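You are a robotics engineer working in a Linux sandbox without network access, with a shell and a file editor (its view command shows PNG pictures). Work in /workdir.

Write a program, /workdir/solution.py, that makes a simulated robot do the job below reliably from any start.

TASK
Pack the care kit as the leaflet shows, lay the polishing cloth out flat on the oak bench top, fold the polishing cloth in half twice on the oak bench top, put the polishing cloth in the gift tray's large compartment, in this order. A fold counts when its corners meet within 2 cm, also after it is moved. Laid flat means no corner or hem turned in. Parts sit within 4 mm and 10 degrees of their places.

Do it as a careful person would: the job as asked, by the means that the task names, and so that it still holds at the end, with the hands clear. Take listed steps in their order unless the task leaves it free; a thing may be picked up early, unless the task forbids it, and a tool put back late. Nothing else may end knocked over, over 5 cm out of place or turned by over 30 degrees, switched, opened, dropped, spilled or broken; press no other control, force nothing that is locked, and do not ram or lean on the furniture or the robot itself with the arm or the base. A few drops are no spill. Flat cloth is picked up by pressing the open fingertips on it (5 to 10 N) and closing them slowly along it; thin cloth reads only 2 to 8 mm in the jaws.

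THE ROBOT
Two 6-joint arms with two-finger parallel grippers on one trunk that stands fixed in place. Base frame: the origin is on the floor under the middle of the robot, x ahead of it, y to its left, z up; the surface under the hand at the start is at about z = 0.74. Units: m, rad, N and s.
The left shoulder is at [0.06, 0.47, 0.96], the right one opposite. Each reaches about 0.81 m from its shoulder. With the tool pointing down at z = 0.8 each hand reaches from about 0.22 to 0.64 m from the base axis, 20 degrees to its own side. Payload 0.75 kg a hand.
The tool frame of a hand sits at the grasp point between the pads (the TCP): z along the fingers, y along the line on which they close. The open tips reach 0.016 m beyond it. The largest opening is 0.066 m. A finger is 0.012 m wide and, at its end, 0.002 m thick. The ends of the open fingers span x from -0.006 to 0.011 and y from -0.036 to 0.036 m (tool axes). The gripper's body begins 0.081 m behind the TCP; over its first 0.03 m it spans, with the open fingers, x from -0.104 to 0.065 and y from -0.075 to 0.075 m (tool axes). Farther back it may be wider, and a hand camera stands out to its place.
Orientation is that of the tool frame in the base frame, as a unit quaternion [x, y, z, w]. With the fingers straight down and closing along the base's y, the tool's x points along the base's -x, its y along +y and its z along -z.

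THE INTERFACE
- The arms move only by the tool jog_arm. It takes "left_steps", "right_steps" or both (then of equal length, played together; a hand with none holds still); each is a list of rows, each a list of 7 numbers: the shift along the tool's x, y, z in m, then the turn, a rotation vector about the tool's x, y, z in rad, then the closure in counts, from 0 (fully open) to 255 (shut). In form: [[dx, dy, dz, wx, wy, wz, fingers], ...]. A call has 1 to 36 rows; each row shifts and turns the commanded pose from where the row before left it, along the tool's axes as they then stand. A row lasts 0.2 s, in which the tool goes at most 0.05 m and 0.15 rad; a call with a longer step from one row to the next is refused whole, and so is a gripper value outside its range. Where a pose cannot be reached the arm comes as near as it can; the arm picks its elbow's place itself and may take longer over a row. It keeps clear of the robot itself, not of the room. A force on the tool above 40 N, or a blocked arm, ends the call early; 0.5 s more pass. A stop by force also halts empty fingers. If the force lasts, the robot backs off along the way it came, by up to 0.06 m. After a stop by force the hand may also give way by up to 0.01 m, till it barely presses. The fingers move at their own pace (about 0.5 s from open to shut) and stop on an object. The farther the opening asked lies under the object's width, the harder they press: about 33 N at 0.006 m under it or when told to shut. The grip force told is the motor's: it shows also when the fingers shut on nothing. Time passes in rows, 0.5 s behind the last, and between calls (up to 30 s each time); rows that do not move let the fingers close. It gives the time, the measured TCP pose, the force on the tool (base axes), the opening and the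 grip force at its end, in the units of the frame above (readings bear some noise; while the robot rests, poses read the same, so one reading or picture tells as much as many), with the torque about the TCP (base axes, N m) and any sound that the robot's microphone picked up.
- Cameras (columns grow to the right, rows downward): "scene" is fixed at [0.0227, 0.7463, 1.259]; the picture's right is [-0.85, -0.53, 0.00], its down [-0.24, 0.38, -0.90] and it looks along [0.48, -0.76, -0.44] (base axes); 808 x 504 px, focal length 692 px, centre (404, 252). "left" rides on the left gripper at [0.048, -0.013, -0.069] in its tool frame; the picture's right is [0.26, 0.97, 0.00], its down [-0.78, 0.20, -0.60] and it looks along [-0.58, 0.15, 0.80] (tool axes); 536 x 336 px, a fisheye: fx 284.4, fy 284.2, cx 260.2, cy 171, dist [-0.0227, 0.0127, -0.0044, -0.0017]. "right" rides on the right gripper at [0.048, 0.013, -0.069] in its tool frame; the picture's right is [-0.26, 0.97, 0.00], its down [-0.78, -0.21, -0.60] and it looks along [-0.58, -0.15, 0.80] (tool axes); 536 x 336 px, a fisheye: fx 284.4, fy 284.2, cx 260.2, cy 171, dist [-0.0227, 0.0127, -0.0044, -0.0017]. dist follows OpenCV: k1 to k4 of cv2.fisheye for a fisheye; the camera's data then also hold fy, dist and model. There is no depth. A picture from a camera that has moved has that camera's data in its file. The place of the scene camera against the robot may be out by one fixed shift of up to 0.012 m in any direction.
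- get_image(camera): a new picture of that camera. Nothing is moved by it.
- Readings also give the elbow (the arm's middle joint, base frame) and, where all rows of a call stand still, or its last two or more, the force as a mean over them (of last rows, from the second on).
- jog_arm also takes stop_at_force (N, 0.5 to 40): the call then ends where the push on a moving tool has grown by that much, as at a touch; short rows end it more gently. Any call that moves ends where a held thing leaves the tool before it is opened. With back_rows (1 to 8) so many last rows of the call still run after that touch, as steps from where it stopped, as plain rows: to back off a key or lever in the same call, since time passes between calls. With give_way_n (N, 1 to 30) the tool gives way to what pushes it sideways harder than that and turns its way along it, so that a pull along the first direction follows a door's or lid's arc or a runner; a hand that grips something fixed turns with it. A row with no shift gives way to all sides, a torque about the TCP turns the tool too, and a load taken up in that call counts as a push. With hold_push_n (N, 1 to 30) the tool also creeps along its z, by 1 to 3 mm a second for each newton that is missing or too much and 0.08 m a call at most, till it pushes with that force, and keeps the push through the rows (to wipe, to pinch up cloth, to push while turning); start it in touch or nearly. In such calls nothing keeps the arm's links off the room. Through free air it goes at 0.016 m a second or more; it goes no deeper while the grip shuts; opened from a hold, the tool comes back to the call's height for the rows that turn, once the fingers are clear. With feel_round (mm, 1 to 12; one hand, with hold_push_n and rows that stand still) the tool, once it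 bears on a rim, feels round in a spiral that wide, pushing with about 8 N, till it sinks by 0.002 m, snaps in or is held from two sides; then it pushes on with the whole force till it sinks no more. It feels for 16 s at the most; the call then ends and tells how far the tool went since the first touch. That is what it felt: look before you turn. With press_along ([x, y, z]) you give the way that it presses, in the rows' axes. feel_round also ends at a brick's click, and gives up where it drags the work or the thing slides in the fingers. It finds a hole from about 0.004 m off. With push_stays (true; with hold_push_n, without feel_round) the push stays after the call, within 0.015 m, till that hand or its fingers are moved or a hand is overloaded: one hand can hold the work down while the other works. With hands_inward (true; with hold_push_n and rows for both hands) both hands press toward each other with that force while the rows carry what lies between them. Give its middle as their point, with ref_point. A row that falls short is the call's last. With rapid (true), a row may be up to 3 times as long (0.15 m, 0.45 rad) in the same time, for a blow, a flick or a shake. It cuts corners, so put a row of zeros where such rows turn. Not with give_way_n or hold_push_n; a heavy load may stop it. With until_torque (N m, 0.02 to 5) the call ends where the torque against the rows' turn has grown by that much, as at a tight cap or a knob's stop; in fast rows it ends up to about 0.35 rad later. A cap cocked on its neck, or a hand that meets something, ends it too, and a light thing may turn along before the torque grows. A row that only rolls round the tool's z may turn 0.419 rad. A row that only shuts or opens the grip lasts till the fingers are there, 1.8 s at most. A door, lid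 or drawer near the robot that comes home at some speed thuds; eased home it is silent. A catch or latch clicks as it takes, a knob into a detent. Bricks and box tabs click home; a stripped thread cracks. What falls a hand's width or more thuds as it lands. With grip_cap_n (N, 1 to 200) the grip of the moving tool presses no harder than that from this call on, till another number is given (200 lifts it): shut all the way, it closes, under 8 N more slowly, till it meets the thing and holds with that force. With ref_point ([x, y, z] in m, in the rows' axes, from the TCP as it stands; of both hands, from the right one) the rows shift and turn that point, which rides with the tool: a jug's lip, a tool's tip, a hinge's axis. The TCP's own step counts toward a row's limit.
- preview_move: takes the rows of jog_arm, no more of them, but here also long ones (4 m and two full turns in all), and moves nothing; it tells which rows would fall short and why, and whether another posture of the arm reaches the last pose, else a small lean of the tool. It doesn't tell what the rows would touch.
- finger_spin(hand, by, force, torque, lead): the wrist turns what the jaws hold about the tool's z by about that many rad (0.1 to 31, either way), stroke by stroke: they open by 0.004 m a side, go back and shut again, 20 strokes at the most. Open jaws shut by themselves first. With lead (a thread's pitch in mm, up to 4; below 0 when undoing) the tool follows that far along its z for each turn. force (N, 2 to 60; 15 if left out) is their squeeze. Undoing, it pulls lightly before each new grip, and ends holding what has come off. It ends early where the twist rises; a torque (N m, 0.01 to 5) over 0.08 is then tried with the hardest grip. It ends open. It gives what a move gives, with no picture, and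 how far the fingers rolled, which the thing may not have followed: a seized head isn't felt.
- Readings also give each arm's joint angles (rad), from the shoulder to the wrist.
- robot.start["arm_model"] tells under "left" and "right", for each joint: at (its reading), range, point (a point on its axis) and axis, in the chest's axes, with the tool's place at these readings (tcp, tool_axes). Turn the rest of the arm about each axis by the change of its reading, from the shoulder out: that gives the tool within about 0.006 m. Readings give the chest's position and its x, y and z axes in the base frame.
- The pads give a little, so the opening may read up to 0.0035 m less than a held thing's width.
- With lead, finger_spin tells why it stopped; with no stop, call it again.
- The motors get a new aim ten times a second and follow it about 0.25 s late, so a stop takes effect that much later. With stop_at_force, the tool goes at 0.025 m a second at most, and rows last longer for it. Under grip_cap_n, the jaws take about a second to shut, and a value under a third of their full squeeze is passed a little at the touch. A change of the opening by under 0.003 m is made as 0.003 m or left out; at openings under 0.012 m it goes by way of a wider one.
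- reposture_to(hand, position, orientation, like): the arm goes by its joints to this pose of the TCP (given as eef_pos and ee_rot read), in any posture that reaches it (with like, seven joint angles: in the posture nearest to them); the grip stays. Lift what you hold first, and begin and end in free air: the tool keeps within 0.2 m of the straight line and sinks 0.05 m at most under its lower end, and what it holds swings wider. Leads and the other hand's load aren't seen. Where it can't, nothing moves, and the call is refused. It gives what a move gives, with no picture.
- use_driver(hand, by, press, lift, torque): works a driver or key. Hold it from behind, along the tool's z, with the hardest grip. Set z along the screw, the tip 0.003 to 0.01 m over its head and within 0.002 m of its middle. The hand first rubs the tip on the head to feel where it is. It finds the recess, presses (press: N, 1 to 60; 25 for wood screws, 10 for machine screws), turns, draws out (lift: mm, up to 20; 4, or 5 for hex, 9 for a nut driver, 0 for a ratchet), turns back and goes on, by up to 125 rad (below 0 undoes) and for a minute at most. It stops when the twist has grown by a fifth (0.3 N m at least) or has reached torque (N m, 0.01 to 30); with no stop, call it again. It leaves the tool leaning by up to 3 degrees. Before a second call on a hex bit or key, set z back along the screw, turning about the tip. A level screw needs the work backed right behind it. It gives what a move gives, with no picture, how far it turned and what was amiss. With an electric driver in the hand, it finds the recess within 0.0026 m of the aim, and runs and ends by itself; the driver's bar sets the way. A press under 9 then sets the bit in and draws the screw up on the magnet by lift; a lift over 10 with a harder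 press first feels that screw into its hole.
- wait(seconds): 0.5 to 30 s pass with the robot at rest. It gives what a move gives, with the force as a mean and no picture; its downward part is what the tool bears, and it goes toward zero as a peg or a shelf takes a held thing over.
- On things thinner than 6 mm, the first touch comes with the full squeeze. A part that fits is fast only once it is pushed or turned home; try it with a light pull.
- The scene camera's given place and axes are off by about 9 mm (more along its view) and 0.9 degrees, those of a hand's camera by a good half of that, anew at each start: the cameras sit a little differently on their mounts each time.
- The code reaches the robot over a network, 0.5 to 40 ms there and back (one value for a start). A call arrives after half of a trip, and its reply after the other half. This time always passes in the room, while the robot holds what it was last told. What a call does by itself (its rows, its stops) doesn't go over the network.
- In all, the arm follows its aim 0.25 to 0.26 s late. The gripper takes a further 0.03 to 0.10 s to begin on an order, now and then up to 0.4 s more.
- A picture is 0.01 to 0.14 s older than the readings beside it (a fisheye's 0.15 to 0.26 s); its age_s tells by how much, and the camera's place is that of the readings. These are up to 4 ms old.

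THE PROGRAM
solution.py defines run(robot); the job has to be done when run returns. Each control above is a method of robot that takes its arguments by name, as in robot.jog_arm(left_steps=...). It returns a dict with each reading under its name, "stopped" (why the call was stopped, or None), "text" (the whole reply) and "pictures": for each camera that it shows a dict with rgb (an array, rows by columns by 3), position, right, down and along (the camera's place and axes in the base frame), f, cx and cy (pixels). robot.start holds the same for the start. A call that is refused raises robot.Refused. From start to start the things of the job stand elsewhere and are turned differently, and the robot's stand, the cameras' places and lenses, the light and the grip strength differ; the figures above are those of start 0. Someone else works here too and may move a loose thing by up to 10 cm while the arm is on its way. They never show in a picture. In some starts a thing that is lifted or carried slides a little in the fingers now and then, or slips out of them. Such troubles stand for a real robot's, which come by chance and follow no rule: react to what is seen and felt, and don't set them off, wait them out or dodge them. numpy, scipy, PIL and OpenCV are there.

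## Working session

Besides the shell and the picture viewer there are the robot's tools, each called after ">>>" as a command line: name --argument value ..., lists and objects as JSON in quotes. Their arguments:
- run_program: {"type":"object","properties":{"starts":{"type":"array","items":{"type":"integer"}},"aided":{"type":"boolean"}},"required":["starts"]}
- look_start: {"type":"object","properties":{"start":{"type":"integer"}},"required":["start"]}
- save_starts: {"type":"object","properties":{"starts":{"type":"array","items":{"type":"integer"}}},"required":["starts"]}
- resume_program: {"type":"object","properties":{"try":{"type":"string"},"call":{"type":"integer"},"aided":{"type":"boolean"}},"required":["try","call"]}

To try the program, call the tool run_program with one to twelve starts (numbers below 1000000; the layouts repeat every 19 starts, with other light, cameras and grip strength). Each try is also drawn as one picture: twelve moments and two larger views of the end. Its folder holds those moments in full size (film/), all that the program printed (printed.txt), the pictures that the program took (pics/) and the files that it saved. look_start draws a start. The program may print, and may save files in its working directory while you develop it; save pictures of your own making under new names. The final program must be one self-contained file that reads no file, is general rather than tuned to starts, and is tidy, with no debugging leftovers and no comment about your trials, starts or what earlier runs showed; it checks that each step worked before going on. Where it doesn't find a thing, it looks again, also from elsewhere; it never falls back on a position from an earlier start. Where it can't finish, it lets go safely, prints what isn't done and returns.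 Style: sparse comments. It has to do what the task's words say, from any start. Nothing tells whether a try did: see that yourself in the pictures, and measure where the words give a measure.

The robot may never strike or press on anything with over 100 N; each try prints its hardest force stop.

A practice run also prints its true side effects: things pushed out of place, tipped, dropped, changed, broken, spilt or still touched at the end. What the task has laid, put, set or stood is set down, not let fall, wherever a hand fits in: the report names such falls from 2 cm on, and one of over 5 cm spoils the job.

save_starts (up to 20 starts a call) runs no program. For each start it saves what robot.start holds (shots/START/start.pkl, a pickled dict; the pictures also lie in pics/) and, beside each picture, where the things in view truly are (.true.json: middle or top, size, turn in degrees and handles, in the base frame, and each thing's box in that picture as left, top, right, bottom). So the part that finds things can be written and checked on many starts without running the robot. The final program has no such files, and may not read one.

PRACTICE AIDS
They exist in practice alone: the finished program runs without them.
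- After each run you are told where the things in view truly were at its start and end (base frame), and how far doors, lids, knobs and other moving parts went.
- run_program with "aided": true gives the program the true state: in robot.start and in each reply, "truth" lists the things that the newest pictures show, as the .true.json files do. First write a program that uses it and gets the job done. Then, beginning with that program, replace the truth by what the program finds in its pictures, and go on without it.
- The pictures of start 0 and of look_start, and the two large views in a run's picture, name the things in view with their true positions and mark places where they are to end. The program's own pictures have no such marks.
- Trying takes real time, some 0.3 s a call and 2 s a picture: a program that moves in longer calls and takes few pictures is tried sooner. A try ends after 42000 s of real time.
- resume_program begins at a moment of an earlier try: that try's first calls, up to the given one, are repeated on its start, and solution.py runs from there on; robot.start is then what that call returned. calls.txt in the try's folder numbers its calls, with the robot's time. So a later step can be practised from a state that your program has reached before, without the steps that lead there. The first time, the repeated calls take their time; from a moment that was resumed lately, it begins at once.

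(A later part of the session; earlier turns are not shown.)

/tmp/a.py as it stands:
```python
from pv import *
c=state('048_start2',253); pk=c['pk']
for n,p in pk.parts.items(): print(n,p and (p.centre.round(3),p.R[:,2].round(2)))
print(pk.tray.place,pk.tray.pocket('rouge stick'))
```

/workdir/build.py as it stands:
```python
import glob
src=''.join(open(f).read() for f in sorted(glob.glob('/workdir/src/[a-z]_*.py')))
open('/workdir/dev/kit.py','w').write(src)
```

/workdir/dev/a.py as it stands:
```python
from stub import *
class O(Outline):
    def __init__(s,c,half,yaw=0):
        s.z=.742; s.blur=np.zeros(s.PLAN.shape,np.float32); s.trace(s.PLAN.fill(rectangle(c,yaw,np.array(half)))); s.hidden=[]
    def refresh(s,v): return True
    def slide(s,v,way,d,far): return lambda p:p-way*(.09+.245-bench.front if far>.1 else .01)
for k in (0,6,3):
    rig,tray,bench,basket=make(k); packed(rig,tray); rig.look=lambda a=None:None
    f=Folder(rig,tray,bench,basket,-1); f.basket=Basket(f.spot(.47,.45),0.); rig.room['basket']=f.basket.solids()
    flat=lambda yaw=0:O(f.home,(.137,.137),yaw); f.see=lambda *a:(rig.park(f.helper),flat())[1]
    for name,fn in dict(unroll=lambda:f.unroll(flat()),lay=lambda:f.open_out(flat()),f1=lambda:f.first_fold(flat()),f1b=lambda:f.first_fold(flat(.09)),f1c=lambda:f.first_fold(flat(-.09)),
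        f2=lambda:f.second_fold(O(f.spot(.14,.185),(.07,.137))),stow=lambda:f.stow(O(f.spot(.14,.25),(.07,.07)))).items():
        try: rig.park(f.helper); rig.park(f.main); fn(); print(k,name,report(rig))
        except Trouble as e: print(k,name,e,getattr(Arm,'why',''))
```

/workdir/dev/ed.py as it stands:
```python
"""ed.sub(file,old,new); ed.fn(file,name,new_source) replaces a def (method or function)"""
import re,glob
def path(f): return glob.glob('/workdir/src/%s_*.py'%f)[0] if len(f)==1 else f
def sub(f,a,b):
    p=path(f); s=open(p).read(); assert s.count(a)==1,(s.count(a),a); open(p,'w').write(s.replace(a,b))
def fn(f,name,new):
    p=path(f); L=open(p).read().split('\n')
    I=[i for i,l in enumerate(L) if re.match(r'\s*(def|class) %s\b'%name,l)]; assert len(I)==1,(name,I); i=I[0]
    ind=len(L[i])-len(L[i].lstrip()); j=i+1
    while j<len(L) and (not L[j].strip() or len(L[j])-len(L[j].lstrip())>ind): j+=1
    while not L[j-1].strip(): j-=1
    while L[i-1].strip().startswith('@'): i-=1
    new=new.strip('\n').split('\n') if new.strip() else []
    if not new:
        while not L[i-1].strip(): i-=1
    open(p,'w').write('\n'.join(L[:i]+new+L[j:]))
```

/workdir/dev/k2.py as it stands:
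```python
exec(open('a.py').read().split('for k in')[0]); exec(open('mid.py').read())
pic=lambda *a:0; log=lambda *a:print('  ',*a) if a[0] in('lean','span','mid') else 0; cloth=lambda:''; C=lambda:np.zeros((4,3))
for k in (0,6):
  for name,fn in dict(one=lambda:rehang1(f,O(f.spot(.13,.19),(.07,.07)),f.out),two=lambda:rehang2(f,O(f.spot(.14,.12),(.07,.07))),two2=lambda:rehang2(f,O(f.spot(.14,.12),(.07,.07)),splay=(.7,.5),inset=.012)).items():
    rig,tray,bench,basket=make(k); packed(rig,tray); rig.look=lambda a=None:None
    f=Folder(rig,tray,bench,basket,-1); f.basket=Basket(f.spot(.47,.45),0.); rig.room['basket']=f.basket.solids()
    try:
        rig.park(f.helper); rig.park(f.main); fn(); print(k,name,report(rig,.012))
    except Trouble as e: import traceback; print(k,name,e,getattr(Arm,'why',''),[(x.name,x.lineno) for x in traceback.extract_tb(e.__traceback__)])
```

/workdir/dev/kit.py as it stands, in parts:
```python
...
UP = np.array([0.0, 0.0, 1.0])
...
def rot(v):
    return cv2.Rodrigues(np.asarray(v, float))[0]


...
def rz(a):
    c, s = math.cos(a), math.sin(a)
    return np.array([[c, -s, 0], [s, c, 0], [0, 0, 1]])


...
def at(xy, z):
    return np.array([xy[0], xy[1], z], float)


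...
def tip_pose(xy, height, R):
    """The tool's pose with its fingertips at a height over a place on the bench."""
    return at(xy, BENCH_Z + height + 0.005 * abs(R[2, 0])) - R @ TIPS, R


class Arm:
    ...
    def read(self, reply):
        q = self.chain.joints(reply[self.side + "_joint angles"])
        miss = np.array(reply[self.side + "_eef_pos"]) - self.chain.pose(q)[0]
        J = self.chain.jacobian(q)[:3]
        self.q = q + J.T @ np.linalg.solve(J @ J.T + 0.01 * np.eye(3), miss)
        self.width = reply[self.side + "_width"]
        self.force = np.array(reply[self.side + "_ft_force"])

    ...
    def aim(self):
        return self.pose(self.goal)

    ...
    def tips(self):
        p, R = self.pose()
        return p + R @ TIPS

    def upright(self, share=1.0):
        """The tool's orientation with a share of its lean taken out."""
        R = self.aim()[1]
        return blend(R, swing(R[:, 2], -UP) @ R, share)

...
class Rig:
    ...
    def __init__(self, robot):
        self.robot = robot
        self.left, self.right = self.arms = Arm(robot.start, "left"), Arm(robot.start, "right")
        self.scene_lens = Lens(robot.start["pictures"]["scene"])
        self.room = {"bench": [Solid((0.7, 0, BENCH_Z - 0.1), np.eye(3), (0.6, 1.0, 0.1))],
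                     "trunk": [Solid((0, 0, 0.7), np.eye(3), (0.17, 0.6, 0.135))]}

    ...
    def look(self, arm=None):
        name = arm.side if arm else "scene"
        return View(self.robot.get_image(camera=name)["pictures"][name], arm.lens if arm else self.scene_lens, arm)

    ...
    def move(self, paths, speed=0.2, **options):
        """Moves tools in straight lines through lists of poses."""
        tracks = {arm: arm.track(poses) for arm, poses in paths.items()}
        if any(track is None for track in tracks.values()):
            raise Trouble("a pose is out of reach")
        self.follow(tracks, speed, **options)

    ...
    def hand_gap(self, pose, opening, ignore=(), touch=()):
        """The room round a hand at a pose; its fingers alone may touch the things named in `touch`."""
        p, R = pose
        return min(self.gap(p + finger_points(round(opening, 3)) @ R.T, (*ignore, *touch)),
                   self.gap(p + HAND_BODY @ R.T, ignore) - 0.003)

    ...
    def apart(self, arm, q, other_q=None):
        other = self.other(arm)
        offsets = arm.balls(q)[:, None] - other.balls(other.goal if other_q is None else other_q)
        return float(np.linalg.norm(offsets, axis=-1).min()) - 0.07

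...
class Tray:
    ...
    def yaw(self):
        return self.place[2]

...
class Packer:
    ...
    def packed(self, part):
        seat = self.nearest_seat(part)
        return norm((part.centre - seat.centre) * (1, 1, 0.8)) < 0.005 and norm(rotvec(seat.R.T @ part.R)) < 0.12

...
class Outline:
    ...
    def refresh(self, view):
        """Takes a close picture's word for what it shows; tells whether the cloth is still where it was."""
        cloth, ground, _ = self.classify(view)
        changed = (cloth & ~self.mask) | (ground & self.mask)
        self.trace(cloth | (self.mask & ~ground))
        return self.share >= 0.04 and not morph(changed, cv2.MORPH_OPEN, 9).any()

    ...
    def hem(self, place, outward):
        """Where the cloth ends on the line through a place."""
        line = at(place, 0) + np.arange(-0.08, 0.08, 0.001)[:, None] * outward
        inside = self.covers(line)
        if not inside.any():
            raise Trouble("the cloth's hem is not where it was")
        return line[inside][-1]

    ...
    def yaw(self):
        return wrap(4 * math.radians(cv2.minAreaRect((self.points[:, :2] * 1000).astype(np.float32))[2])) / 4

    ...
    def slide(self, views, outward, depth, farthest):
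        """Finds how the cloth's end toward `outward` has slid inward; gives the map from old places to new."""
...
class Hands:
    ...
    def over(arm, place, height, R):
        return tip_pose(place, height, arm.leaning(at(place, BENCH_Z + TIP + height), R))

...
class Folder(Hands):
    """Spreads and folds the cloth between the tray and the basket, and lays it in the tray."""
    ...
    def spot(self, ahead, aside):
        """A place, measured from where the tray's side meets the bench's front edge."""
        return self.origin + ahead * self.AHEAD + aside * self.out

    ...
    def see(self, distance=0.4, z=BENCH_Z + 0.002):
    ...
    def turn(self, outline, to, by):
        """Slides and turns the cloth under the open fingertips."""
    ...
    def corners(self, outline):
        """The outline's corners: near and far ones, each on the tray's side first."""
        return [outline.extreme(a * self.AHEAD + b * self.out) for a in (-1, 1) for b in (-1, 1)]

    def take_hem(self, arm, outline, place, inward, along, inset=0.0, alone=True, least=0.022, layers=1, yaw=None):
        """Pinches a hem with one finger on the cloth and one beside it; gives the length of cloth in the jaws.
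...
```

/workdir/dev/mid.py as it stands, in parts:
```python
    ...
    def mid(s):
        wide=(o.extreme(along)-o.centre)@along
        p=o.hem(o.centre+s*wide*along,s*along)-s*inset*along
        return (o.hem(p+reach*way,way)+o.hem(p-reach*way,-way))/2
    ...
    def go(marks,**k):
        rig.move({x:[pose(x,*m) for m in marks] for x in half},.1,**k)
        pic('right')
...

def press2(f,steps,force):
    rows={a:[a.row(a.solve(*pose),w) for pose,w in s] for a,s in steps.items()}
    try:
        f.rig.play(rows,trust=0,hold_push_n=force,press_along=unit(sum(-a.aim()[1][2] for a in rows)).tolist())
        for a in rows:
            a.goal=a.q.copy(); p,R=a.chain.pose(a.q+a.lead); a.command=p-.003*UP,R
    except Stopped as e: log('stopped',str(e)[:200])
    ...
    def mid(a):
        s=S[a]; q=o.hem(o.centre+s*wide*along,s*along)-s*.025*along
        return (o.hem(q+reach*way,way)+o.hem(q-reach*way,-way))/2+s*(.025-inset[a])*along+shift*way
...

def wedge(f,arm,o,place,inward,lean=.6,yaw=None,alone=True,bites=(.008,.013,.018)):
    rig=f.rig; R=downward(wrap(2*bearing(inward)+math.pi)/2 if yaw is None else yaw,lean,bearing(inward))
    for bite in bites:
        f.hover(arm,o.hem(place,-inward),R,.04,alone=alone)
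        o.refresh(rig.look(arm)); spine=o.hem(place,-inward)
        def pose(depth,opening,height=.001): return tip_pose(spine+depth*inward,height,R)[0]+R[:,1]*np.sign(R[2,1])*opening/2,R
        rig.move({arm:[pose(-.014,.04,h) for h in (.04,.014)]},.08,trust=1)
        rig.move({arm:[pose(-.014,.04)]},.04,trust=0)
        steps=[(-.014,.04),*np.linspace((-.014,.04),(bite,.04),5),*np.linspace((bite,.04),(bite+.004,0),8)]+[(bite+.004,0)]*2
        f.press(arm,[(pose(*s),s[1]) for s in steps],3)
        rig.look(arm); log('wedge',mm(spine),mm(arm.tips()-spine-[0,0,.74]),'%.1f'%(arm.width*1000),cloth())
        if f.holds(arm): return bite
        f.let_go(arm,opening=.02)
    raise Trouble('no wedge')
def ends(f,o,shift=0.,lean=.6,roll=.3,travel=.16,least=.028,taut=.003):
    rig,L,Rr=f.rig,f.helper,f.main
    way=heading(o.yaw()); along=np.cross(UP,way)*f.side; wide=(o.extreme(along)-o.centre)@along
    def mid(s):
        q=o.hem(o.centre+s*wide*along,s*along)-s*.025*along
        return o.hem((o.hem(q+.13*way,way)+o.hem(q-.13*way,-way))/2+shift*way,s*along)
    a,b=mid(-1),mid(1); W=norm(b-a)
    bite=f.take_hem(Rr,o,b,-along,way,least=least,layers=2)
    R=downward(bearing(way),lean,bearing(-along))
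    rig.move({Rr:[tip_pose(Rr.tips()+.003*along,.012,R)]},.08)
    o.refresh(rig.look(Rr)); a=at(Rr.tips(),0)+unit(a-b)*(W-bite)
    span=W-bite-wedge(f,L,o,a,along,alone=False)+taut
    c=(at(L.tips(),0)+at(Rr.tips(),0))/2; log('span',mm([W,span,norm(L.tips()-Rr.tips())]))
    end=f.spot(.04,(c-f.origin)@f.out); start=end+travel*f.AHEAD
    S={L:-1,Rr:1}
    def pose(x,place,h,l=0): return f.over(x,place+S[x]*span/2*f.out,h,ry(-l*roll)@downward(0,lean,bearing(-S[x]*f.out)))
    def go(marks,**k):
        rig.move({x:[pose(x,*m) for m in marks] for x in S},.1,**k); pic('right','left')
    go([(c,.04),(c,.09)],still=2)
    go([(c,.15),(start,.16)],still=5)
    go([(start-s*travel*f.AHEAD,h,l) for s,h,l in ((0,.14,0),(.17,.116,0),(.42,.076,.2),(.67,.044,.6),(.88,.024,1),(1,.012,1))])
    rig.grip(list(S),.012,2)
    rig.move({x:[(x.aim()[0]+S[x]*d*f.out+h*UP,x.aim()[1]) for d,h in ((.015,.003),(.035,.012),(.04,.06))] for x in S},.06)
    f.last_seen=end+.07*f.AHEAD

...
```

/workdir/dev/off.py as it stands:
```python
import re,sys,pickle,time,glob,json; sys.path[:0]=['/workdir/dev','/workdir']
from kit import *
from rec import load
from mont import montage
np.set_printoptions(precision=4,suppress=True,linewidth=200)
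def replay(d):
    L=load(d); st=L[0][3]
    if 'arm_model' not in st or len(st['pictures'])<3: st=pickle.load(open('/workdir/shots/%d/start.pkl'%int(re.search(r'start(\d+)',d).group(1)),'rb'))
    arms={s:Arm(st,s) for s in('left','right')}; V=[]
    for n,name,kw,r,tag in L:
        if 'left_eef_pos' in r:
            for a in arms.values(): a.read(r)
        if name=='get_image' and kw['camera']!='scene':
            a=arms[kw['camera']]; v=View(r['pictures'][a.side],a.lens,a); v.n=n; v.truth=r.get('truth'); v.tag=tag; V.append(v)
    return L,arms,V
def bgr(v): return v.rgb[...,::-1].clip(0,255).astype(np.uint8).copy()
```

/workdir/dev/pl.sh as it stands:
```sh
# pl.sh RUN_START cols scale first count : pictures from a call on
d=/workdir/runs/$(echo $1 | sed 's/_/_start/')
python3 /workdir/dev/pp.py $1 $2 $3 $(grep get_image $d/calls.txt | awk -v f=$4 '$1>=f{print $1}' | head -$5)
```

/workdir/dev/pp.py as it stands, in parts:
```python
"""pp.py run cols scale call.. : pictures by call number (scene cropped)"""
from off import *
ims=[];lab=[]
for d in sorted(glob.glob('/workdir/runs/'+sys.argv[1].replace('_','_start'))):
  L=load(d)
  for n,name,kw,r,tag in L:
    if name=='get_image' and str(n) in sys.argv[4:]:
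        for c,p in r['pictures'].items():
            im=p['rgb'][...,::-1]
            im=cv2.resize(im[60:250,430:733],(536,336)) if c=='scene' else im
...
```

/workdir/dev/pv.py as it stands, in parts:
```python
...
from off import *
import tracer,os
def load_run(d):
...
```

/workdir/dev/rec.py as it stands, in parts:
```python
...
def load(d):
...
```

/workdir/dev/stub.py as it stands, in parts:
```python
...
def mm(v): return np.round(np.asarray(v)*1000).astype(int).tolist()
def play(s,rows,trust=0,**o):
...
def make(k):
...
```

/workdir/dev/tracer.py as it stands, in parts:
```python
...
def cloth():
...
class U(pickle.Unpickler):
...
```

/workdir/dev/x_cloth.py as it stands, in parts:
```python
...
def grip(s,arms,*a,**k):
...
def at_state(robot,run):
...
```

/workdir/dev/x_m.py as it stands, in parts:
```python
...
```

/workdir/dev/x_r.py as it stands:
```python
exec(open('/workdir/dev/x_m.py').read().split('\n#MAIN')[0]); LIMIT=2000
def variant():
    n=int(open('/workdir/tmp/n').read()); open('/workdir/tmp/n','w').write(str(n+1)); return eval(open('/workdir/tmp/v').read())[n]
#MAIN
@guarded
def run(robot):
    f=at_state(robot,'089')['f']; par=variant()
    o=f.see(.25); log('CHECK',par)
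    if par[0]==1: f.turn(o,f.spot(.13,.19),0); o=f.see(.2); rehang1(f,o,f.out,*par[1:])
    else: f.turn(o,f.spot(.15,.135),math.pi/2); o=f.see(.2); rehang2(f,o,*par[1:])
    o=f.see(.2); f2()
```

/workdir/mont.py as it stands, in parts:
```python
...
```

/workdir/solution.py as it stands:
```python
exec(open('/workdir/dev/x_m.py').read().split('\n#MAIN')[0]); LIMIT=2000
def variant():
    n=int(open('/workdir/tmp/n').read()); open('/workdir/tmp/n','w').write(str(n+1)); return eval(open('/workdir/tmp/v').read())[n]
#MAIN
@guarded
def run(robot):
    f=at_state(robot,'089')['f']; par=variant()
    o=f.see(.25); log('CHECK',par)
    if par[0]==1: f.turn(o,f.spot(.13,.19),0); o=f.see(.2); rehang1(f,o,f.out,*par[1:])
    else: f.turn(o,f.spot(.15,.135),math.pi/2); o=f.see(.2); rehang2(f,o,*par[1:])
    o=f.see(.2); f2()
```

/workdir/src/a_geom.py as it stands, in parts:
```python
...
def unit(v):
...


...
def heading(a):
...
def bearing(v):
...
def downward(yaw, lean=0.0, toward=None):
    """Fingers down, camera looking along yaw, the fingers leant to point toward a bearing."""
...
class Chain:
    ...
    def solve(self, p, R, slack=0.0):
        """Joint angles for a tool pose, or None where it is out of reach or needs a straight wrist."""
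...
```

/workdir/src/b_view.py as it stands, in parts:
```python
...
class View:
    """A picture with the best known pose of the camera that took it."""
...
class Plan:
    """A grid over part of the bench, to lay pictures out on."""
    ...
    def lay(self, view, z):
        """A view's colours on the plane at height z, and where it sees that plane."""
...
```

View /workdir/tmp/m.png

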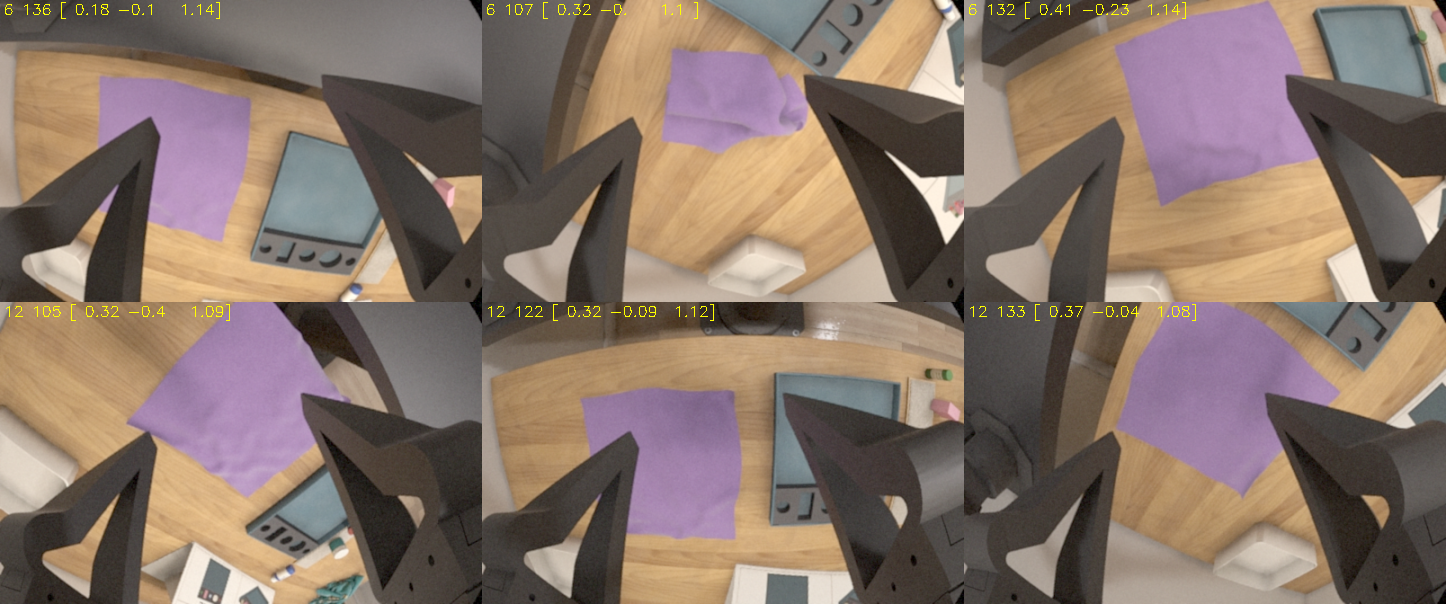

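```bash
cd /workdir/dev; sed -n '/^class View/,/^class Plan/p' ../src/b_view.py | head -60; cat > g2.py <<'E'
from off import *
from tracer import U
for run,N,st in (('084_start6',(136,107),0),('085_start12',(133,122),0)):
    L=load('/workdir/runs/'+run); f=U(open('/workdir/runs/%s/state0.pkl'%run,'rb')).load()[0]['f']; rig=f.rig
    for n,name,kw,r,tag in L:
        if name=='jog_arm':
            for a in rig.arms: a.read(r)
        if n in N:
            v=View(r['pictures']['right'],rig.right.lens,rig.right); print(run,n,v.c.round(3),f.front)
            for z in (.74,.833):
                pl=Plan((.1,-.2),(.3,-.16),.004); col,seen=pl.lay(v,z); print(z,' '.join('%d:%d'%(pl.xy[0,i,0]*1000,col[:,i,0].mean()) for i in range(8,44,1) if abs(col[:,i,0].mean()-col[:,i-1,0].mean())>7))
a=rig.right
for p,lean,tw in (((.235,-.19),.7,1.57),((.235,-.19),.7,2.0),((.235,-.3),.7,1.57),((.19,-.19),.7,1.8),((.33,-.19),.7,0),((.33,-.19),.7,-.3)):
    R=downward(tw-math.pi/2,lean,tw); print(p,lean,tw,a.solve(*tip_pose(p,0,R)))
for p,h,roll in (((.3,-.19),.1,.8),((.37,-.19),.13,1.57),((.44,-.19),.1,2.3),((.49,-.19),.01,3.14)):
    R=downward(0,.7,1.57)@rz(roll); print(p,a.solve(*tip_pose(p,h,R)))
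a=rig.left
for p,h,roll,tw in (((.24,-.07),0,0,-1.4),((.3,-.07),.1,.8,-1.3),((.37,-.07),.13,1.57,-1.2),((.44,-.07),.1,2.3,-1.2),((.49,-.07),.01,3.14,-1.2)):
  for y0 in (0,math.pi):
    R=downward(y0+tw+math.pi/2,.6,tw)@rz(-roll); print('L',p,y0,a.solve(*tip_pose(p,h,R)))
E
python3 g2.py
```

```text
class View:
    """A picture with the best known pose of the camera that took it."""

    def __init__(self, picture, lens, arm=None):
        self.lens, self.arm = lens, arm
        self.rgb = np.asarray(picture["rgb"], np.float32)
        if arm is None:
            self.c = np.array(picture["position"], float)
            self.R = np.column_stack([picture[k] for k in ("right", "down", "along")])
            self.rgb = self.rgb * self.gains(np.ones(3, np.float32))
            self.clear = np.ones(lens.shape, np.uint8)
        else:
            self.q, self.width = arm.q.copy(), arm.width
            arm.gains = self.gains(arm.gains)
            self.rgb = self.rgb * arm.gains
            self.update()

    def gains(self, before):
        """Channel gains that give the bench its usual colour."""
        coarse = self.rgb[::4, ::4]
        wood = coarse[is_wood(coarse * before) & (coarse[..., 0] > 90)]
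        if len(wood) < 400:
            return before
        level = np.percentile(wood[:, 0], 70)
        return (np.array([175, 125, 76]) / np.median(wood / wood[:, :1], 0) / level).astype(np.float32)

    def update(self):
        self.c, self.R = self.arm.camera(self.q)
        self.clear = self.arm.clear_pixels(self.width)

    def pixels(self, points, pose=None):
        c, R = pose or (self.c, self.R)
        return self.lens.pixels((np.asarray(points) - c) @ R)

    def rays(self, uv):
        return self.lens.rays(uv) @ self.R.T

    def on_plane(self, uv, z):
        d = self.rays(uv)
        return self.c + d * ((z - self.c[2]) / np.minimum(d[..., 2:], -0.02))

    def sees(self, points, screens=()):
        """Which points are in the picture, and hidden neither by the fingers nor by the given solids."""
        seen = sample(self.clear, self.pixels(points), cv2.INTER_NEAREST) > 0
        if screens:
            sight = points[:, None] + unit(self.c - points)[:, None] * np.geomspace(0.003, 0.12, 24)[:, None]
            for solid in screens:
                seen &= solid.gaps(sight.reshape(-1, 3)).reshape(sight.shape[:2]).min(1) > 0
        return seen

    def normals(self, points, along, outward, pose=None):
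        uv = self.pixels(points, pose)
        t = unit(self.pixels(points + 1e-4 * unit(along), pose) - uv)
        n = np.stack([-t[..., 1], t[..., 0]], -1)
        out = self.pixels(points + 1e-4 * unit(outward), pose) - uv
        return uv, n * np.sign((out * n).sum(-1, keepdims=True))

    def find_edges(self, uv, n, reach, level, accept, clear=None):
        """Looks along each normal for a change of colour that `level` rates highly; gives which were found, and where."""
        steps = np.arange(-reach - 3, reach + 3.1, 0.5)
084_start6 107 [ 0.313 -0.009  1.104] 0.18800000000000008
0.74 132:34 164:49 168:62 196:87 200:132
0.833 176:41 204:57 228:104 232:111 236:119 240:131 252:149
084_start6 136 [ 0.18  -0.098  1.136] 0.18800000000000008
0.74 176:50 196:81 200:97 212:115 216:123 224:98
0.833 176:48 192:80 196:103 204:117 212:102
085_start12 122 [ 0.314 -0.084  1.135] 0.2520000000000001
0.74 188:34 192:48 236:64 240:82 244:94 248:102 252:152 256:163
0.833 212:11 216:39 220:47 256:63 260:82 264:95 268:150
085_start12 133 [ 0.367 -0.028  1.096] 0.2520000000000001
0.74 164:57 168:98 184:88 188:75 252:125 256:157
0.833 184:24 220:92 236:72
(0.235, -0.19) 0.7 1.57 [ 0.6736  0.4723  2.5402  2.0728  0.651  -1.3742]
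(0.235, -0.19) 0.7 2.0 [ 0.5859  0.5205  2.3435  1.3602  0.733  -1.115 ]
(0.235, -0.3) 0.7 1.57 [ 0.1769  0.4573  2.6981  1.7291  0.7291 -1.5677]
(0.19, -0.19) 0.7 1.8 [ 0.7273  0.468   2.566   1.9113  0.6801 -1.3907]
(0.33, -0.19) 0.7 0 [ 1.1328  0.5484  2.2552 -1.599   0.6495 -2.1106]
(0.33, -0.19) 0.7 -0.3 [ 1.1703  0.6029  2.1009 -1.2011  0.7959 -2.2215]
(0.3, -0.19) [0.5257 0.1585 2.3607 1.218  0.6591 0.2877]
(0.37, -0.19) [0.4243 0.2209 2.1104 0.976  0.802  1.2736]
(0.44, -0.19) [0.3572 0.4452 1.8693 0.9437 0.8522 1.9846]
(0.49, -0.19) [0.3237 0.7642 1.6523 1.0151 0.8169 2.6873]
L (0.24, -0.07) 0 [-1.2092  0.7599  1.6425 -0.6501  0.2028 -0.8109]
L (0.24, -0.07) 3.141592653589793 [-1.2245  0.757   1.649  -0.628   0.1937  2.2968]
L (0.3, -0.07) 0 [-1.1172  0.5956  1.535  -0.2592  0.4497 -2.0224]
L (0.3, -0.07) 3.141592653589793 [-1.129   0.5996  1.5164 -0.237   0.4614  1.0879]
L (0.37, -0.07) 0 [-1.0208  0.6401  1.3396 -0.194   0.5961 -2.8685]
L (0.37, -0.07) 3.141592653589793 [-1.0229  0.6534  1.3011 -0.1849  0.6205  0.2611]
L (0.44, -0.07) 0 [-0.9151  0.8253  1.1015 -0.2724  0.6702  2.8287]
L (0.44, -0.07) 3.141592653589793 [-0.9092  0.8428  1.0575 -0.2682  0.6973 -0.3156]
L (0.49, -0.07) 0 [-0.8495  1.1241  0.8283 -0.3359  0.664   2.098 ]
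L (0.49, -0.07) 3.141592653589793 [-0.8381  1.137   0.8017 -0.3388  0.6804 -1.0347]
```

```bash
cd /workdir/dev
python3 - <<'E'
from ed import *
sub('d','np.eye(3), (0.17, 0.6, 0.135))','np.eye(3), (0.178, 0.6, 0.135))')
s=open('mid.py').read()
s=s[:s.index('def press2')]+s[s.index('def wedge'):s.index('def ends')]
s+='''
def page(f,o,inset=.02,least=.03,back=.45,short=.0,two=True,drift=0):
    rig,L,Rr=f.rig,f.helper,f.main; before=copy.copy(o); n0,n1,f0,f1=f.corners(o)
    way=heading(o.yaw()); out=np.cross(UP,way)*f.side
    far1=before.hem(before.hem(f1-.02*way,out)-inset*out,way); far0=before.hem(before.hem(f0+.02*out,way)-.014*way,-out)
    bite=f.take_hem(Rr,o,n1,way,-out,inset,least=least,layers=2-drift,yaw=bearing(out))
    U=Rr.upright(); arms=[Rr]
    if two:
        o.refresh(rig.look(Rr)); n0=f.corners(o)[0]
        deep=wedge(f,L,o,o.hem(n0+.02*out,-way)+.014*way,out,alone=False)+.004; arms.append(L)
    def facing(a,t):
        if a is Rr: return rot(np.cross(UP,way)*back*max(0,2*t-1))@U
        return rz(.35*t)@downward(bearing(way),.6,bearing(out))@rz(-2.0*min(1,1.25*t))
    goal={Rr:(far1-bite*way,.14-bite)}
    if two: goal[L]=(far0+deep*out,.126)
    p={a:at(a.tips(),0) for a in arms}; fold=f.front+.035
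    def up(a,share,h,t): return f.over(a,p[a]+share*((fold-p[a]@way)*way+((goal[a][0]-p[a])@out)*out),h+share*(goal[a][1]-.11),facing(a,t))
    rig.move({a:[up(a,0,.04,.1),up(a,.5,.1,.3),up(a,1,.16,.5)] for a in arms},.1,still=2); pic(*[a.side for a in arms])
    for angles in ((1.5,1.0),(.65,.3,0.)):
        moved=before.slide([rig.look(a) for a in arms],way,.07,.2); log('slid',mm(moved(far1)-far1))
        rig.move({a:[f.over(a,moved(goal[a][0])+(r*math.cos(t)-goal[a][1])*way,.013+r*math.sin(t),facing(a,1-t/math.pi)) for t in angles for r in [goal[a][1]-.007-short-.012*math.sin(t)]] for a in arms},.1,still=1)
        pic(*[a.side for a in arms])
    rig.grip(arms,.016,2); pic('right')
    away={Rr:way,L:-out}
    rig.move({a:[(a.aim()[0]+d*away[a]+h*UP,a.aim()[1]) for d,h in ((.012,.001),(.03,.008),(.035,.06))] for a in arms},.05)
    f.last_seen=moved(before.centre)+.07*way
'''
open('mid.py','w').write(s)
s=open('x_r.py').read()
s=s[:s.index("    f=at_state")]+'''    f=at_state(robot,'085')['f']; par=variant()
    o=f.see(.25); log('CHECK',par); f.turn(o,f.spot(.16,.12),0); o=f.see(.25)
    page(f,o,**par)
    o=f.see(.2); f2()
'''
open('x_r.py','w').write(s)
s=open('k2.py').read()
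import re
s=re.sub(r"dict\(one.*\)\.items","dict(page=lambda:page(f,O(f.spot(.16,.12),(.137,.069)))).items",s)
open('k2.py','w').write(s)
E
cd ..; python3 build.py; cd dev; python3 k2.py; cp x_r.py ../solution.py; echo 0 > ../tmp/n; echo "[dict(),dict(two=False)]" > ../tmp/v
```

```text
0 page there is no free way for the left arm  [('<module>', 8), ('<lambda>', 4), ('page', 72), ('wedge', 52), ('hover', 1703), ('go', 667)]
6 page there is no free way for the left arm  [('<module>', 8), ('<lambda>', 4), ('page', 72), ('wedge', 52), ('hover', 1703), ('go', 667)]
```

```bash
cd /workdir/dev; python3 - <<'E'
s=open('mid.py').read()
s=s.replace("""    if two:
        o.refresh(rig.look(Rr));""","""    if two:
        U=rot(np.cross(UP,out)*aside)@U; rig.move({Rr:[tip_pose(Rr.tips(),.012,U)]},.1)
        o.refresh(rig.look(Rr));""").replace("two=True,drift=0","two=True,drift=0,aside=.4")
open('mid.py','w').write(s)
E
python3 k2.py
```

```text
0 page {'tray': 1}
6 page {'tray': 1}
```

```bash
cd /workdir/dev; sed -i 's/f.spot(.16,.12)/f.spot(.16,.13)/' x_r.py k2.py; python3 k2.py; cp x_r.py ../solution.py
```

```text
0 page {'tray': 5}
6 page {'tray': 5}
```

>>> resume_program --try "085_start12" --call 154 --aided true

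```text
start 12: the program ran to its end; ended at 414 s after 56 calls; force stops 0; side effects: care basket was pushed out of place; picture: runs/094_start12/film.png
truly, at the start (base frame, m): silver dip jar middle [0.455, 0.251, 0.772], turned -118.0 degrees; gem wash bottle middle [0.636, 0.231, 0.755], turned -93.0 degrees; rouge stick middle [0.391, 0.206, 0.769], turned 108.0 degrees; polish stick middle [0.277, 0.283, 0.772], turned 47.0 degrees; buffing block middle [0.34, 0.315, 0.768], turned -17.0 degrees; polishing cloth middle [0.513, -0.402, 0.759], its own corners [[0.621, -0.333, 0.781], [0.442, -0.305, 0.745], [0.402, -0.459, 0.745], [0.583, -0.478, 0.747]], 41% lying open; oak bench top top [0.645, 0.085, 0.74], turned -90.0 degrees; gift tray's large compartment top [0.396, 0.085, 0.745], turned -90.0 degrees; care goods board middle [0.44, 0.265, 0.744], turned -90.0 degrees; gift tray middle [0.43, 0.085, 0.753], turned -90.0 degrees; small basket middle [0.51, -0.4, 0.77], turned -105.0 degrees
truly, at the end (base frame, m): silver dip jar middle [0.455, 0.251, 0.772], turned -118.0 degrees; gem wash bottle middle [0.636, 0.231, 0.755], turned -93.0 degrees; rouge stick middle [0.391, 0.222, 0.779], turned 102.0 degrees; polish stick middle [0.277, 0.283, 0.772], turned 47.0 degrees; buffing block middle [0.34, 0.316, 0.768], turned -17.0 degrees; polishing cloth middle [0.361, -0.123, 0.746], its own corners [[0.423, -0.198, 0.741], [0.387, -0.191, 0.745], [0.423, -0.194, 0.751], [0.407, -0.204, 0.745]], 27% lying open; oak bench top top [0.645, 0.085, 0.74], turned -90.0 degrees; gift tray's large compartment top [0.403, 0.106, 0.745], turned -91.0 degrees; gift tray middle [0.437, 0.106, 0.753], turned -91.0 degrees; care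 goods board middle [0.44, 0.265, 0.744], turned -90.0 degrees
```

```bash
cd /workdir; tail -n +3 runs/094_start12/log.txt; cd dev; sh pl.sh 094_12 4 0.68 180 16
```

```text
 166  342  turn@161   w24.8/66.0 [[561,-213,1],[285,-207,1],[284,-208,10],[559,-212,5]] 0.51
 172  350  see@166  share 0.50 c[421, -146] short 76  w24.8/66.0 [[561,-213,1],[285,-207,1],[284,-208,10],[559,-212,5]] 0.51
 179  370   pinch right True 2.9 [-1, -12, 2]
 179  370  take_hem@172 right 0.030 w24.8/2.9 [[554,-216,1],[294,-202,25],[294,-204,44],[541,-222,4]] 0.49
 187  384  wedge [294, -90, 0] [5, -19, 8] 2.2 [[554,-214,1],[292,-205,11],[295,-213,27],[541,-221,4]] 0.48
 190  388  pic [282, -80, 163] [285, -191, 164] [[419,-197,1],[284,-204,161],[284,-208,180],[404,-202,4]] 0.29
 192  388  slid [-134, 10, 0]
 195  391  pic [352, -70, 99] [335, -179, 93] [[414,-196,1],[333,-191,90],[338,-195,107],[398,-200,4]] 0.26
 197  391  slid [-142, 12, 0]
 200  394  pic [407, -70, 14] [380, -175, 13] [[414,-196,1],[378,-189,9],[385,-191,26],[399,-200,3]] 0.26
 202  395  pic [412, -69, 16] [379, -177, 13] [[417,-196,1],[365,-186,9],[391,-189,27],[401,-200,9]] 0.26
 202  395    near left tray -1
 210  414  see@203  share 0.26 c[367, -123] short 104  w16.0/66.0 [[427,-195,1],[391,-188,5],[427,-191,11],[411,-201,5]] 0.27
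 210  414  F2 [[-36, 7, 4], [-16, -6, 4], [0, 4, 10]] 37
```

View /workdir/tmp/m.png

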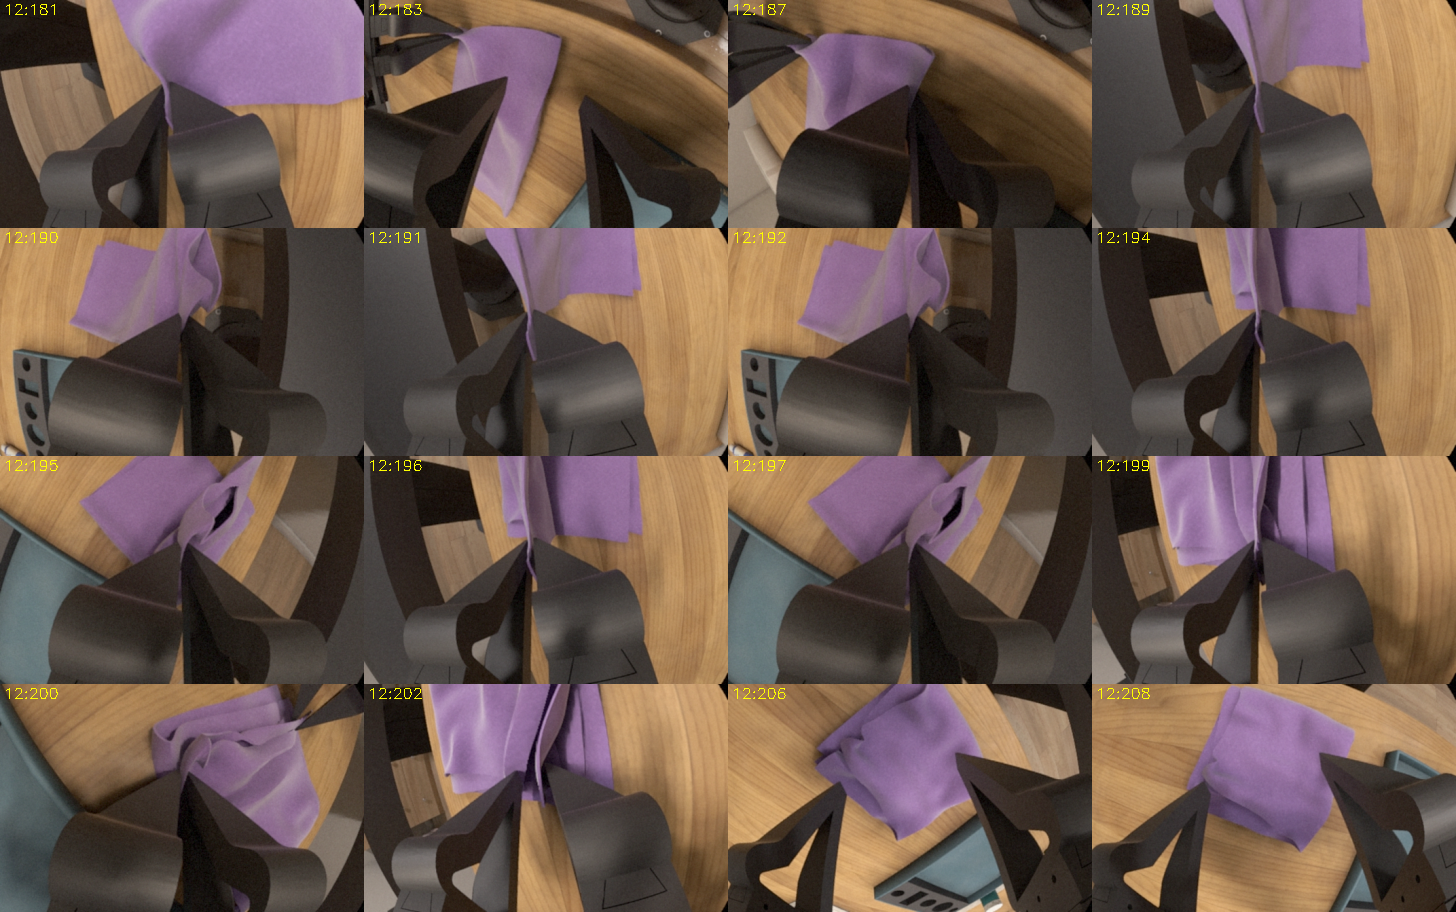

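```bash
cd /workdir/dev
cat >> mid.py <<'E'

def leaf(f,o,rise=.118,inset=.02,bite=.012,back=.45,short=.0,aside=.3,flap=.02,inward=.075):
    rig,L,Rr=f.rig,f.helper,f.main; before=copy.copy(o); n0,n1,f0,f1=f.corners(o); arms=[Rr,L]
    way=heading(o.yaw()); out=np.cross(UP,way)*f.side
    far1=before.hem(before.hem(f1-.02*way,out)-.025*out,way); far0=before.hem(before.hem(f0+.02*out,way)-.014*way,-out)
    deep=wedge(f,L,o,o.hem(n0+.02*out,-way)+.014*way,out)+.002
    p=at(L.tips(),0); RL=L.aim()[1]
    rig.move({L:[f.over(L,p+s*inward*out,h*rise,RL) for s,h in ((.1,.4),(.5,.85),(1,1))]},.08,still=2); pic('left')
    R=rot(np.cross(UP,out)*aside)@downward(bearing(-out),.7,bearing(way)); W=.055
    def pose(place,depth,opening,height=.001): return tip_pose(place+depth*way,height,R)[0]+R[:,1]*np.sign(R[2,1])*opening/2,R
    rig.go(Rr,Rr.solve(*pose(n1+.01*out,-.005,W,.05)),W,alone=False,still=1)
    o.refresh(rig.look(Rr)); K=f.corners(o)[1]; P=K+inset*unit(at(L.tips(),0)-.014*way-K); log('K',mm(n1),mm(K),mm(P),cloth())
    rig.move({Rr:[pose(P,-.016,W,h) for h in (.03,.014)]},.08,trust=1)
    rig.move({Rr:[pose(P,-.016,W,.003)]},.04,trust=0); pic('right','left')
    rig.move({Rr:[pose(P,bite,W,.003)]},.03,trust=0,still=1); pic('right','left')
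    rig.play({Rr:[Rr.row(Rr.solve(*pose(P,bite,w,.003+.01*(1-w/W))),w) for w in list(np.linspace(W,0,10))+[0,0]]},trust=0); pic('right','left'); log('clamp',Rr.width)
    U=rot(np.cross(UP,out)*aside)@downward(bearing(-out))
    def facing(a,t):
        if a is Rr: return rot(np.cross(UP,way)*(back if t>.5 else .7)*(2*t-1))@U
        return rz(.35*t)@downward(bearing(way),.6,bearing(out))@rz(-2.0*min(1,1.25*t))
    goal={Rr:(far1-flap*way,.14-flap),L:(far0+deep*out,.126)}
    p={a:at(a.tips(),0) for a in arms}; fold=f.front+.05
    def up(a,share,h,t): return f.over(a,p[a]+share*((fold-p[a]@way)*way+((goal[a][0]-p[a])@out)*out),h[a is L]+share*(goal[a][1]-.11),facing(a,t))
    rig.move({a:[up(a,.2,(.05,.115),.1),up(a,.7,(.11,.12),.3),up(a,1,(.16,.16),.5)] for a in arms},.1,still=2); pic(*[a.side for a in arms])
    for angles in ((1.5,1.0),(.65,.3,0.)):
        moved=before.slide([rig.look(a) for a in arms],way,.07,.2); log('slid',mm(moved(far1)-far1))
        rig.move({a:[f.over(a,moved(goal[a][0])+(r*math.cos(t)-goal[a][1])*way,.013+r*math.sin(t),facing(a,1-t/math.pi)) for t in angles for r in [goal[a][1]-.007-short-.012*math.sin(t)]] for a in arms},.1,still=1)
    pic(*[a.side for a in arms])
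    rig.grip(arms,.016,2); pic('right')
    rig.move({a:[(a.aim()[0]+d*way*(1 if a is Rr else .4)+h*UP,a.aim()[1]) for d,h in ((.012,.002),(.025,.012),(.03,.06))] for a in arms},.05)
    f.last_seen=moved(before.centre)+.07*way
E
sed -i 's/page(f,O(f.spot(.16,.13)/leaf(f,O(f.spot(.21,.135)/' k2.py; sed -i 's/f.spot(.16,.13)/f.spot(.21,.135)/; s/page(f,o/leaf(f,o/' x_r.py; python3 k2.py; cp x_r.py ../solution.py; echo 0 > ../tmp/n; echo "[dict()]" > ../tmp/v; sed -n '/def report/,$p' stub.py
```

```text
0 page there is no free way for the right arm  [('<module>', 8), ('<lambda>', 4), ('leaf', 100), ('go', 667)]
6 page there is no free way for the right arm  [('<module>', 8), ('<lambda>', 4), ('leaf', 100), ('go', 667)]
def report(rig,lim=.006):
    w={k:round(v*1000) for k,v in rig.worst.items() if v<lim}; rig.worst={}; return w
def make(k):
    class R:
        Refused=KeyError
        start=pickle.load(open('/workdir/shots/%d/start.pkl'%k,'rb'))
    rig=Rig(R); rig.worst={}
    E,pl,T=pickle.load(open('/workdir/tmp/cal%d.pkl'%k,'rb')); bench,basket=pickle.load(open('/workdir/tmp/bench%d.pkl'%k,'rb'))
    for a in rig.arms: a.errors=E[a.side]
    tray=Tray(pl); rig.room.update(bench.solids,tray=tray.solids(),basket=basket.solids()); rig.T=T
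    return rig,tray,bench,basket
def packed(rig,tray): rig.room['parts']=[Solid(tray.pocket(n)+UP*h/2,np.eye(3),(0,0,h/2),rad) for n,rad,h in zip(Tray.POCKETS,(.01,.022,.015,.025,.01),(.064,.048,.076,.046,.064))]
def put(arm,pose,opening=0.):
    arm.q=arm.solve(*pose); arm.rest(); arm.opening=opening; arm.width=opening or .003
```

```bash
cd /workdir/dev; cat > k3.py <<'E'
exec(open('a.py').read().split('for k in')[0])
rig,tray,bench,basket=make(0); packed(rig,tray); f=Folder(rig,tray,bench,basket,-1); L,Rr=rig.arms; way,out=f.AHEAD,f.out
n0=f.spot(.073,.066); K=n0+.128*out
for yl in (0,math.pi):
 for ll in (.6,.9):
  for inw in (.06,.08):
    RL=downward(yl,ll,bearing(out)); ql=L.solve(*f.over(L,n0+.014*way+(.01+inw)*out,.118,RL)); r=[]
    for y in (-out,out):
      for aside in (.3,.5,.7):
        R=rot(np.cross(UP,out)*aside)@downward(bearing(y),.7,0); m=[]
        for h,d in ((.003,.012),(.05,-.005)):
            q=Rr.solve(tip_pose(K-.02*out+d*way,h,R)[0]+R[:,1]*np.sign(R[2,1])*.055/2,R); m.append(None if q is None else round(rig.apart(Rr,q,ql)*1000))
        r.append(m)
    print(yl,ll,inw,r)
for y in (-out,out):
  for aside in (.3,.5,.7):
    R=rot(np.cross(UP,out)*aside)@downward(bearing(y),.7,0)
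    for w in (.055,0):
        P=(tip_pose(K-.02*out+(-.016 if w else .012)*way,.003 if w else .013,R)[0]+R[:,1]*np.sign(R[2,1])*w/2,R); print(y[1],aside,w,Rr.solve(*P).round(2),round(rig.hand_gap(P,w,touch=('bench',))*1000))
E
python3 k3.py
```

```text
0 0.6 0.06 [[1, -3], [4, 10], [17, 20], [2, 1], [11, 11], [None, 25]]
0 0.6 0.08 [[-8, -20], [-1, -1], [7, 8], [-4, -13], [2, 2], [None, 12]]
0 0.9 0.06 [[1, 6], [8, 16], [24, 26], [5, 6], [16, 17], [None, 32]]
0 0.9 0.08 [[-2, -14], [2, 1], [12, 11], [-5, -7], [5, 6], [None, 18]]
3.141592653589793 0.6 0.06 [[-6, -3], [-3, 10], [12, 20], [-3, -5], [7, 6], [None, 20]]
3.141592653589793 0.6 0.08 [[-9, -20], [-8, -2], [1, 8], [-9, -13], [-3, -5], [None, 7]]
3.141592653589793 0.9 0.06 [[-6, 6], [1, 16], [18, 26], [1, 0], [13, 12], [None, 27]]
3.141592653589793 0.9 0.08 [[-4, -14], [-5, 1], [6, 11], [-10, -8], [0, 0], [None, 12]]
1.0 0.3 0.055 [ 0.99  0.43  2.43 -2.17  0.59  1.66] 20
1.0 0.3 0 [ 0.98  0.47  2.4  -2.19  0.59  1.66] 27
1.0 0.5 0.055 [ 0.91  0.46  2.52 -2.62  0.73  2.14] 20
1.0 0.5 0 [ 0.91  0.49  2.48 -2.62  0.72  2.13] 25
1.0 0.7 0.055 [ 0.83  0.54  2.59 -2.91  0.96  2.45] 14
1.0 0.7 0 [ 0.84  0.56  2.54 -2.9   0.93  2.45] 13
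-1.0 0.3 0.055 [ 0.98  0.44  2.45 -2.21  0.6  -1.45] 20
-1.0 0.3 0 [ 0.97  0.47  2.42 -2.23  0.6  -1.44] 27
-1.0 0.5 0.055 [ 0.9   0.47  2.54 -2.65  0.75 -0.98] 20
-1.0 0.5 0 [ 0.9   0.5   2.49 -2.65  0.74 -0.99] 23
-1.0 0.7 0.055 [ 0.81  0.56  2.59 -2.93  0.99 -0.68] 5
-1.0 0.7 0 [ 0.82  0.58  2.55 -2.92  0.96 -0.69] 2
```

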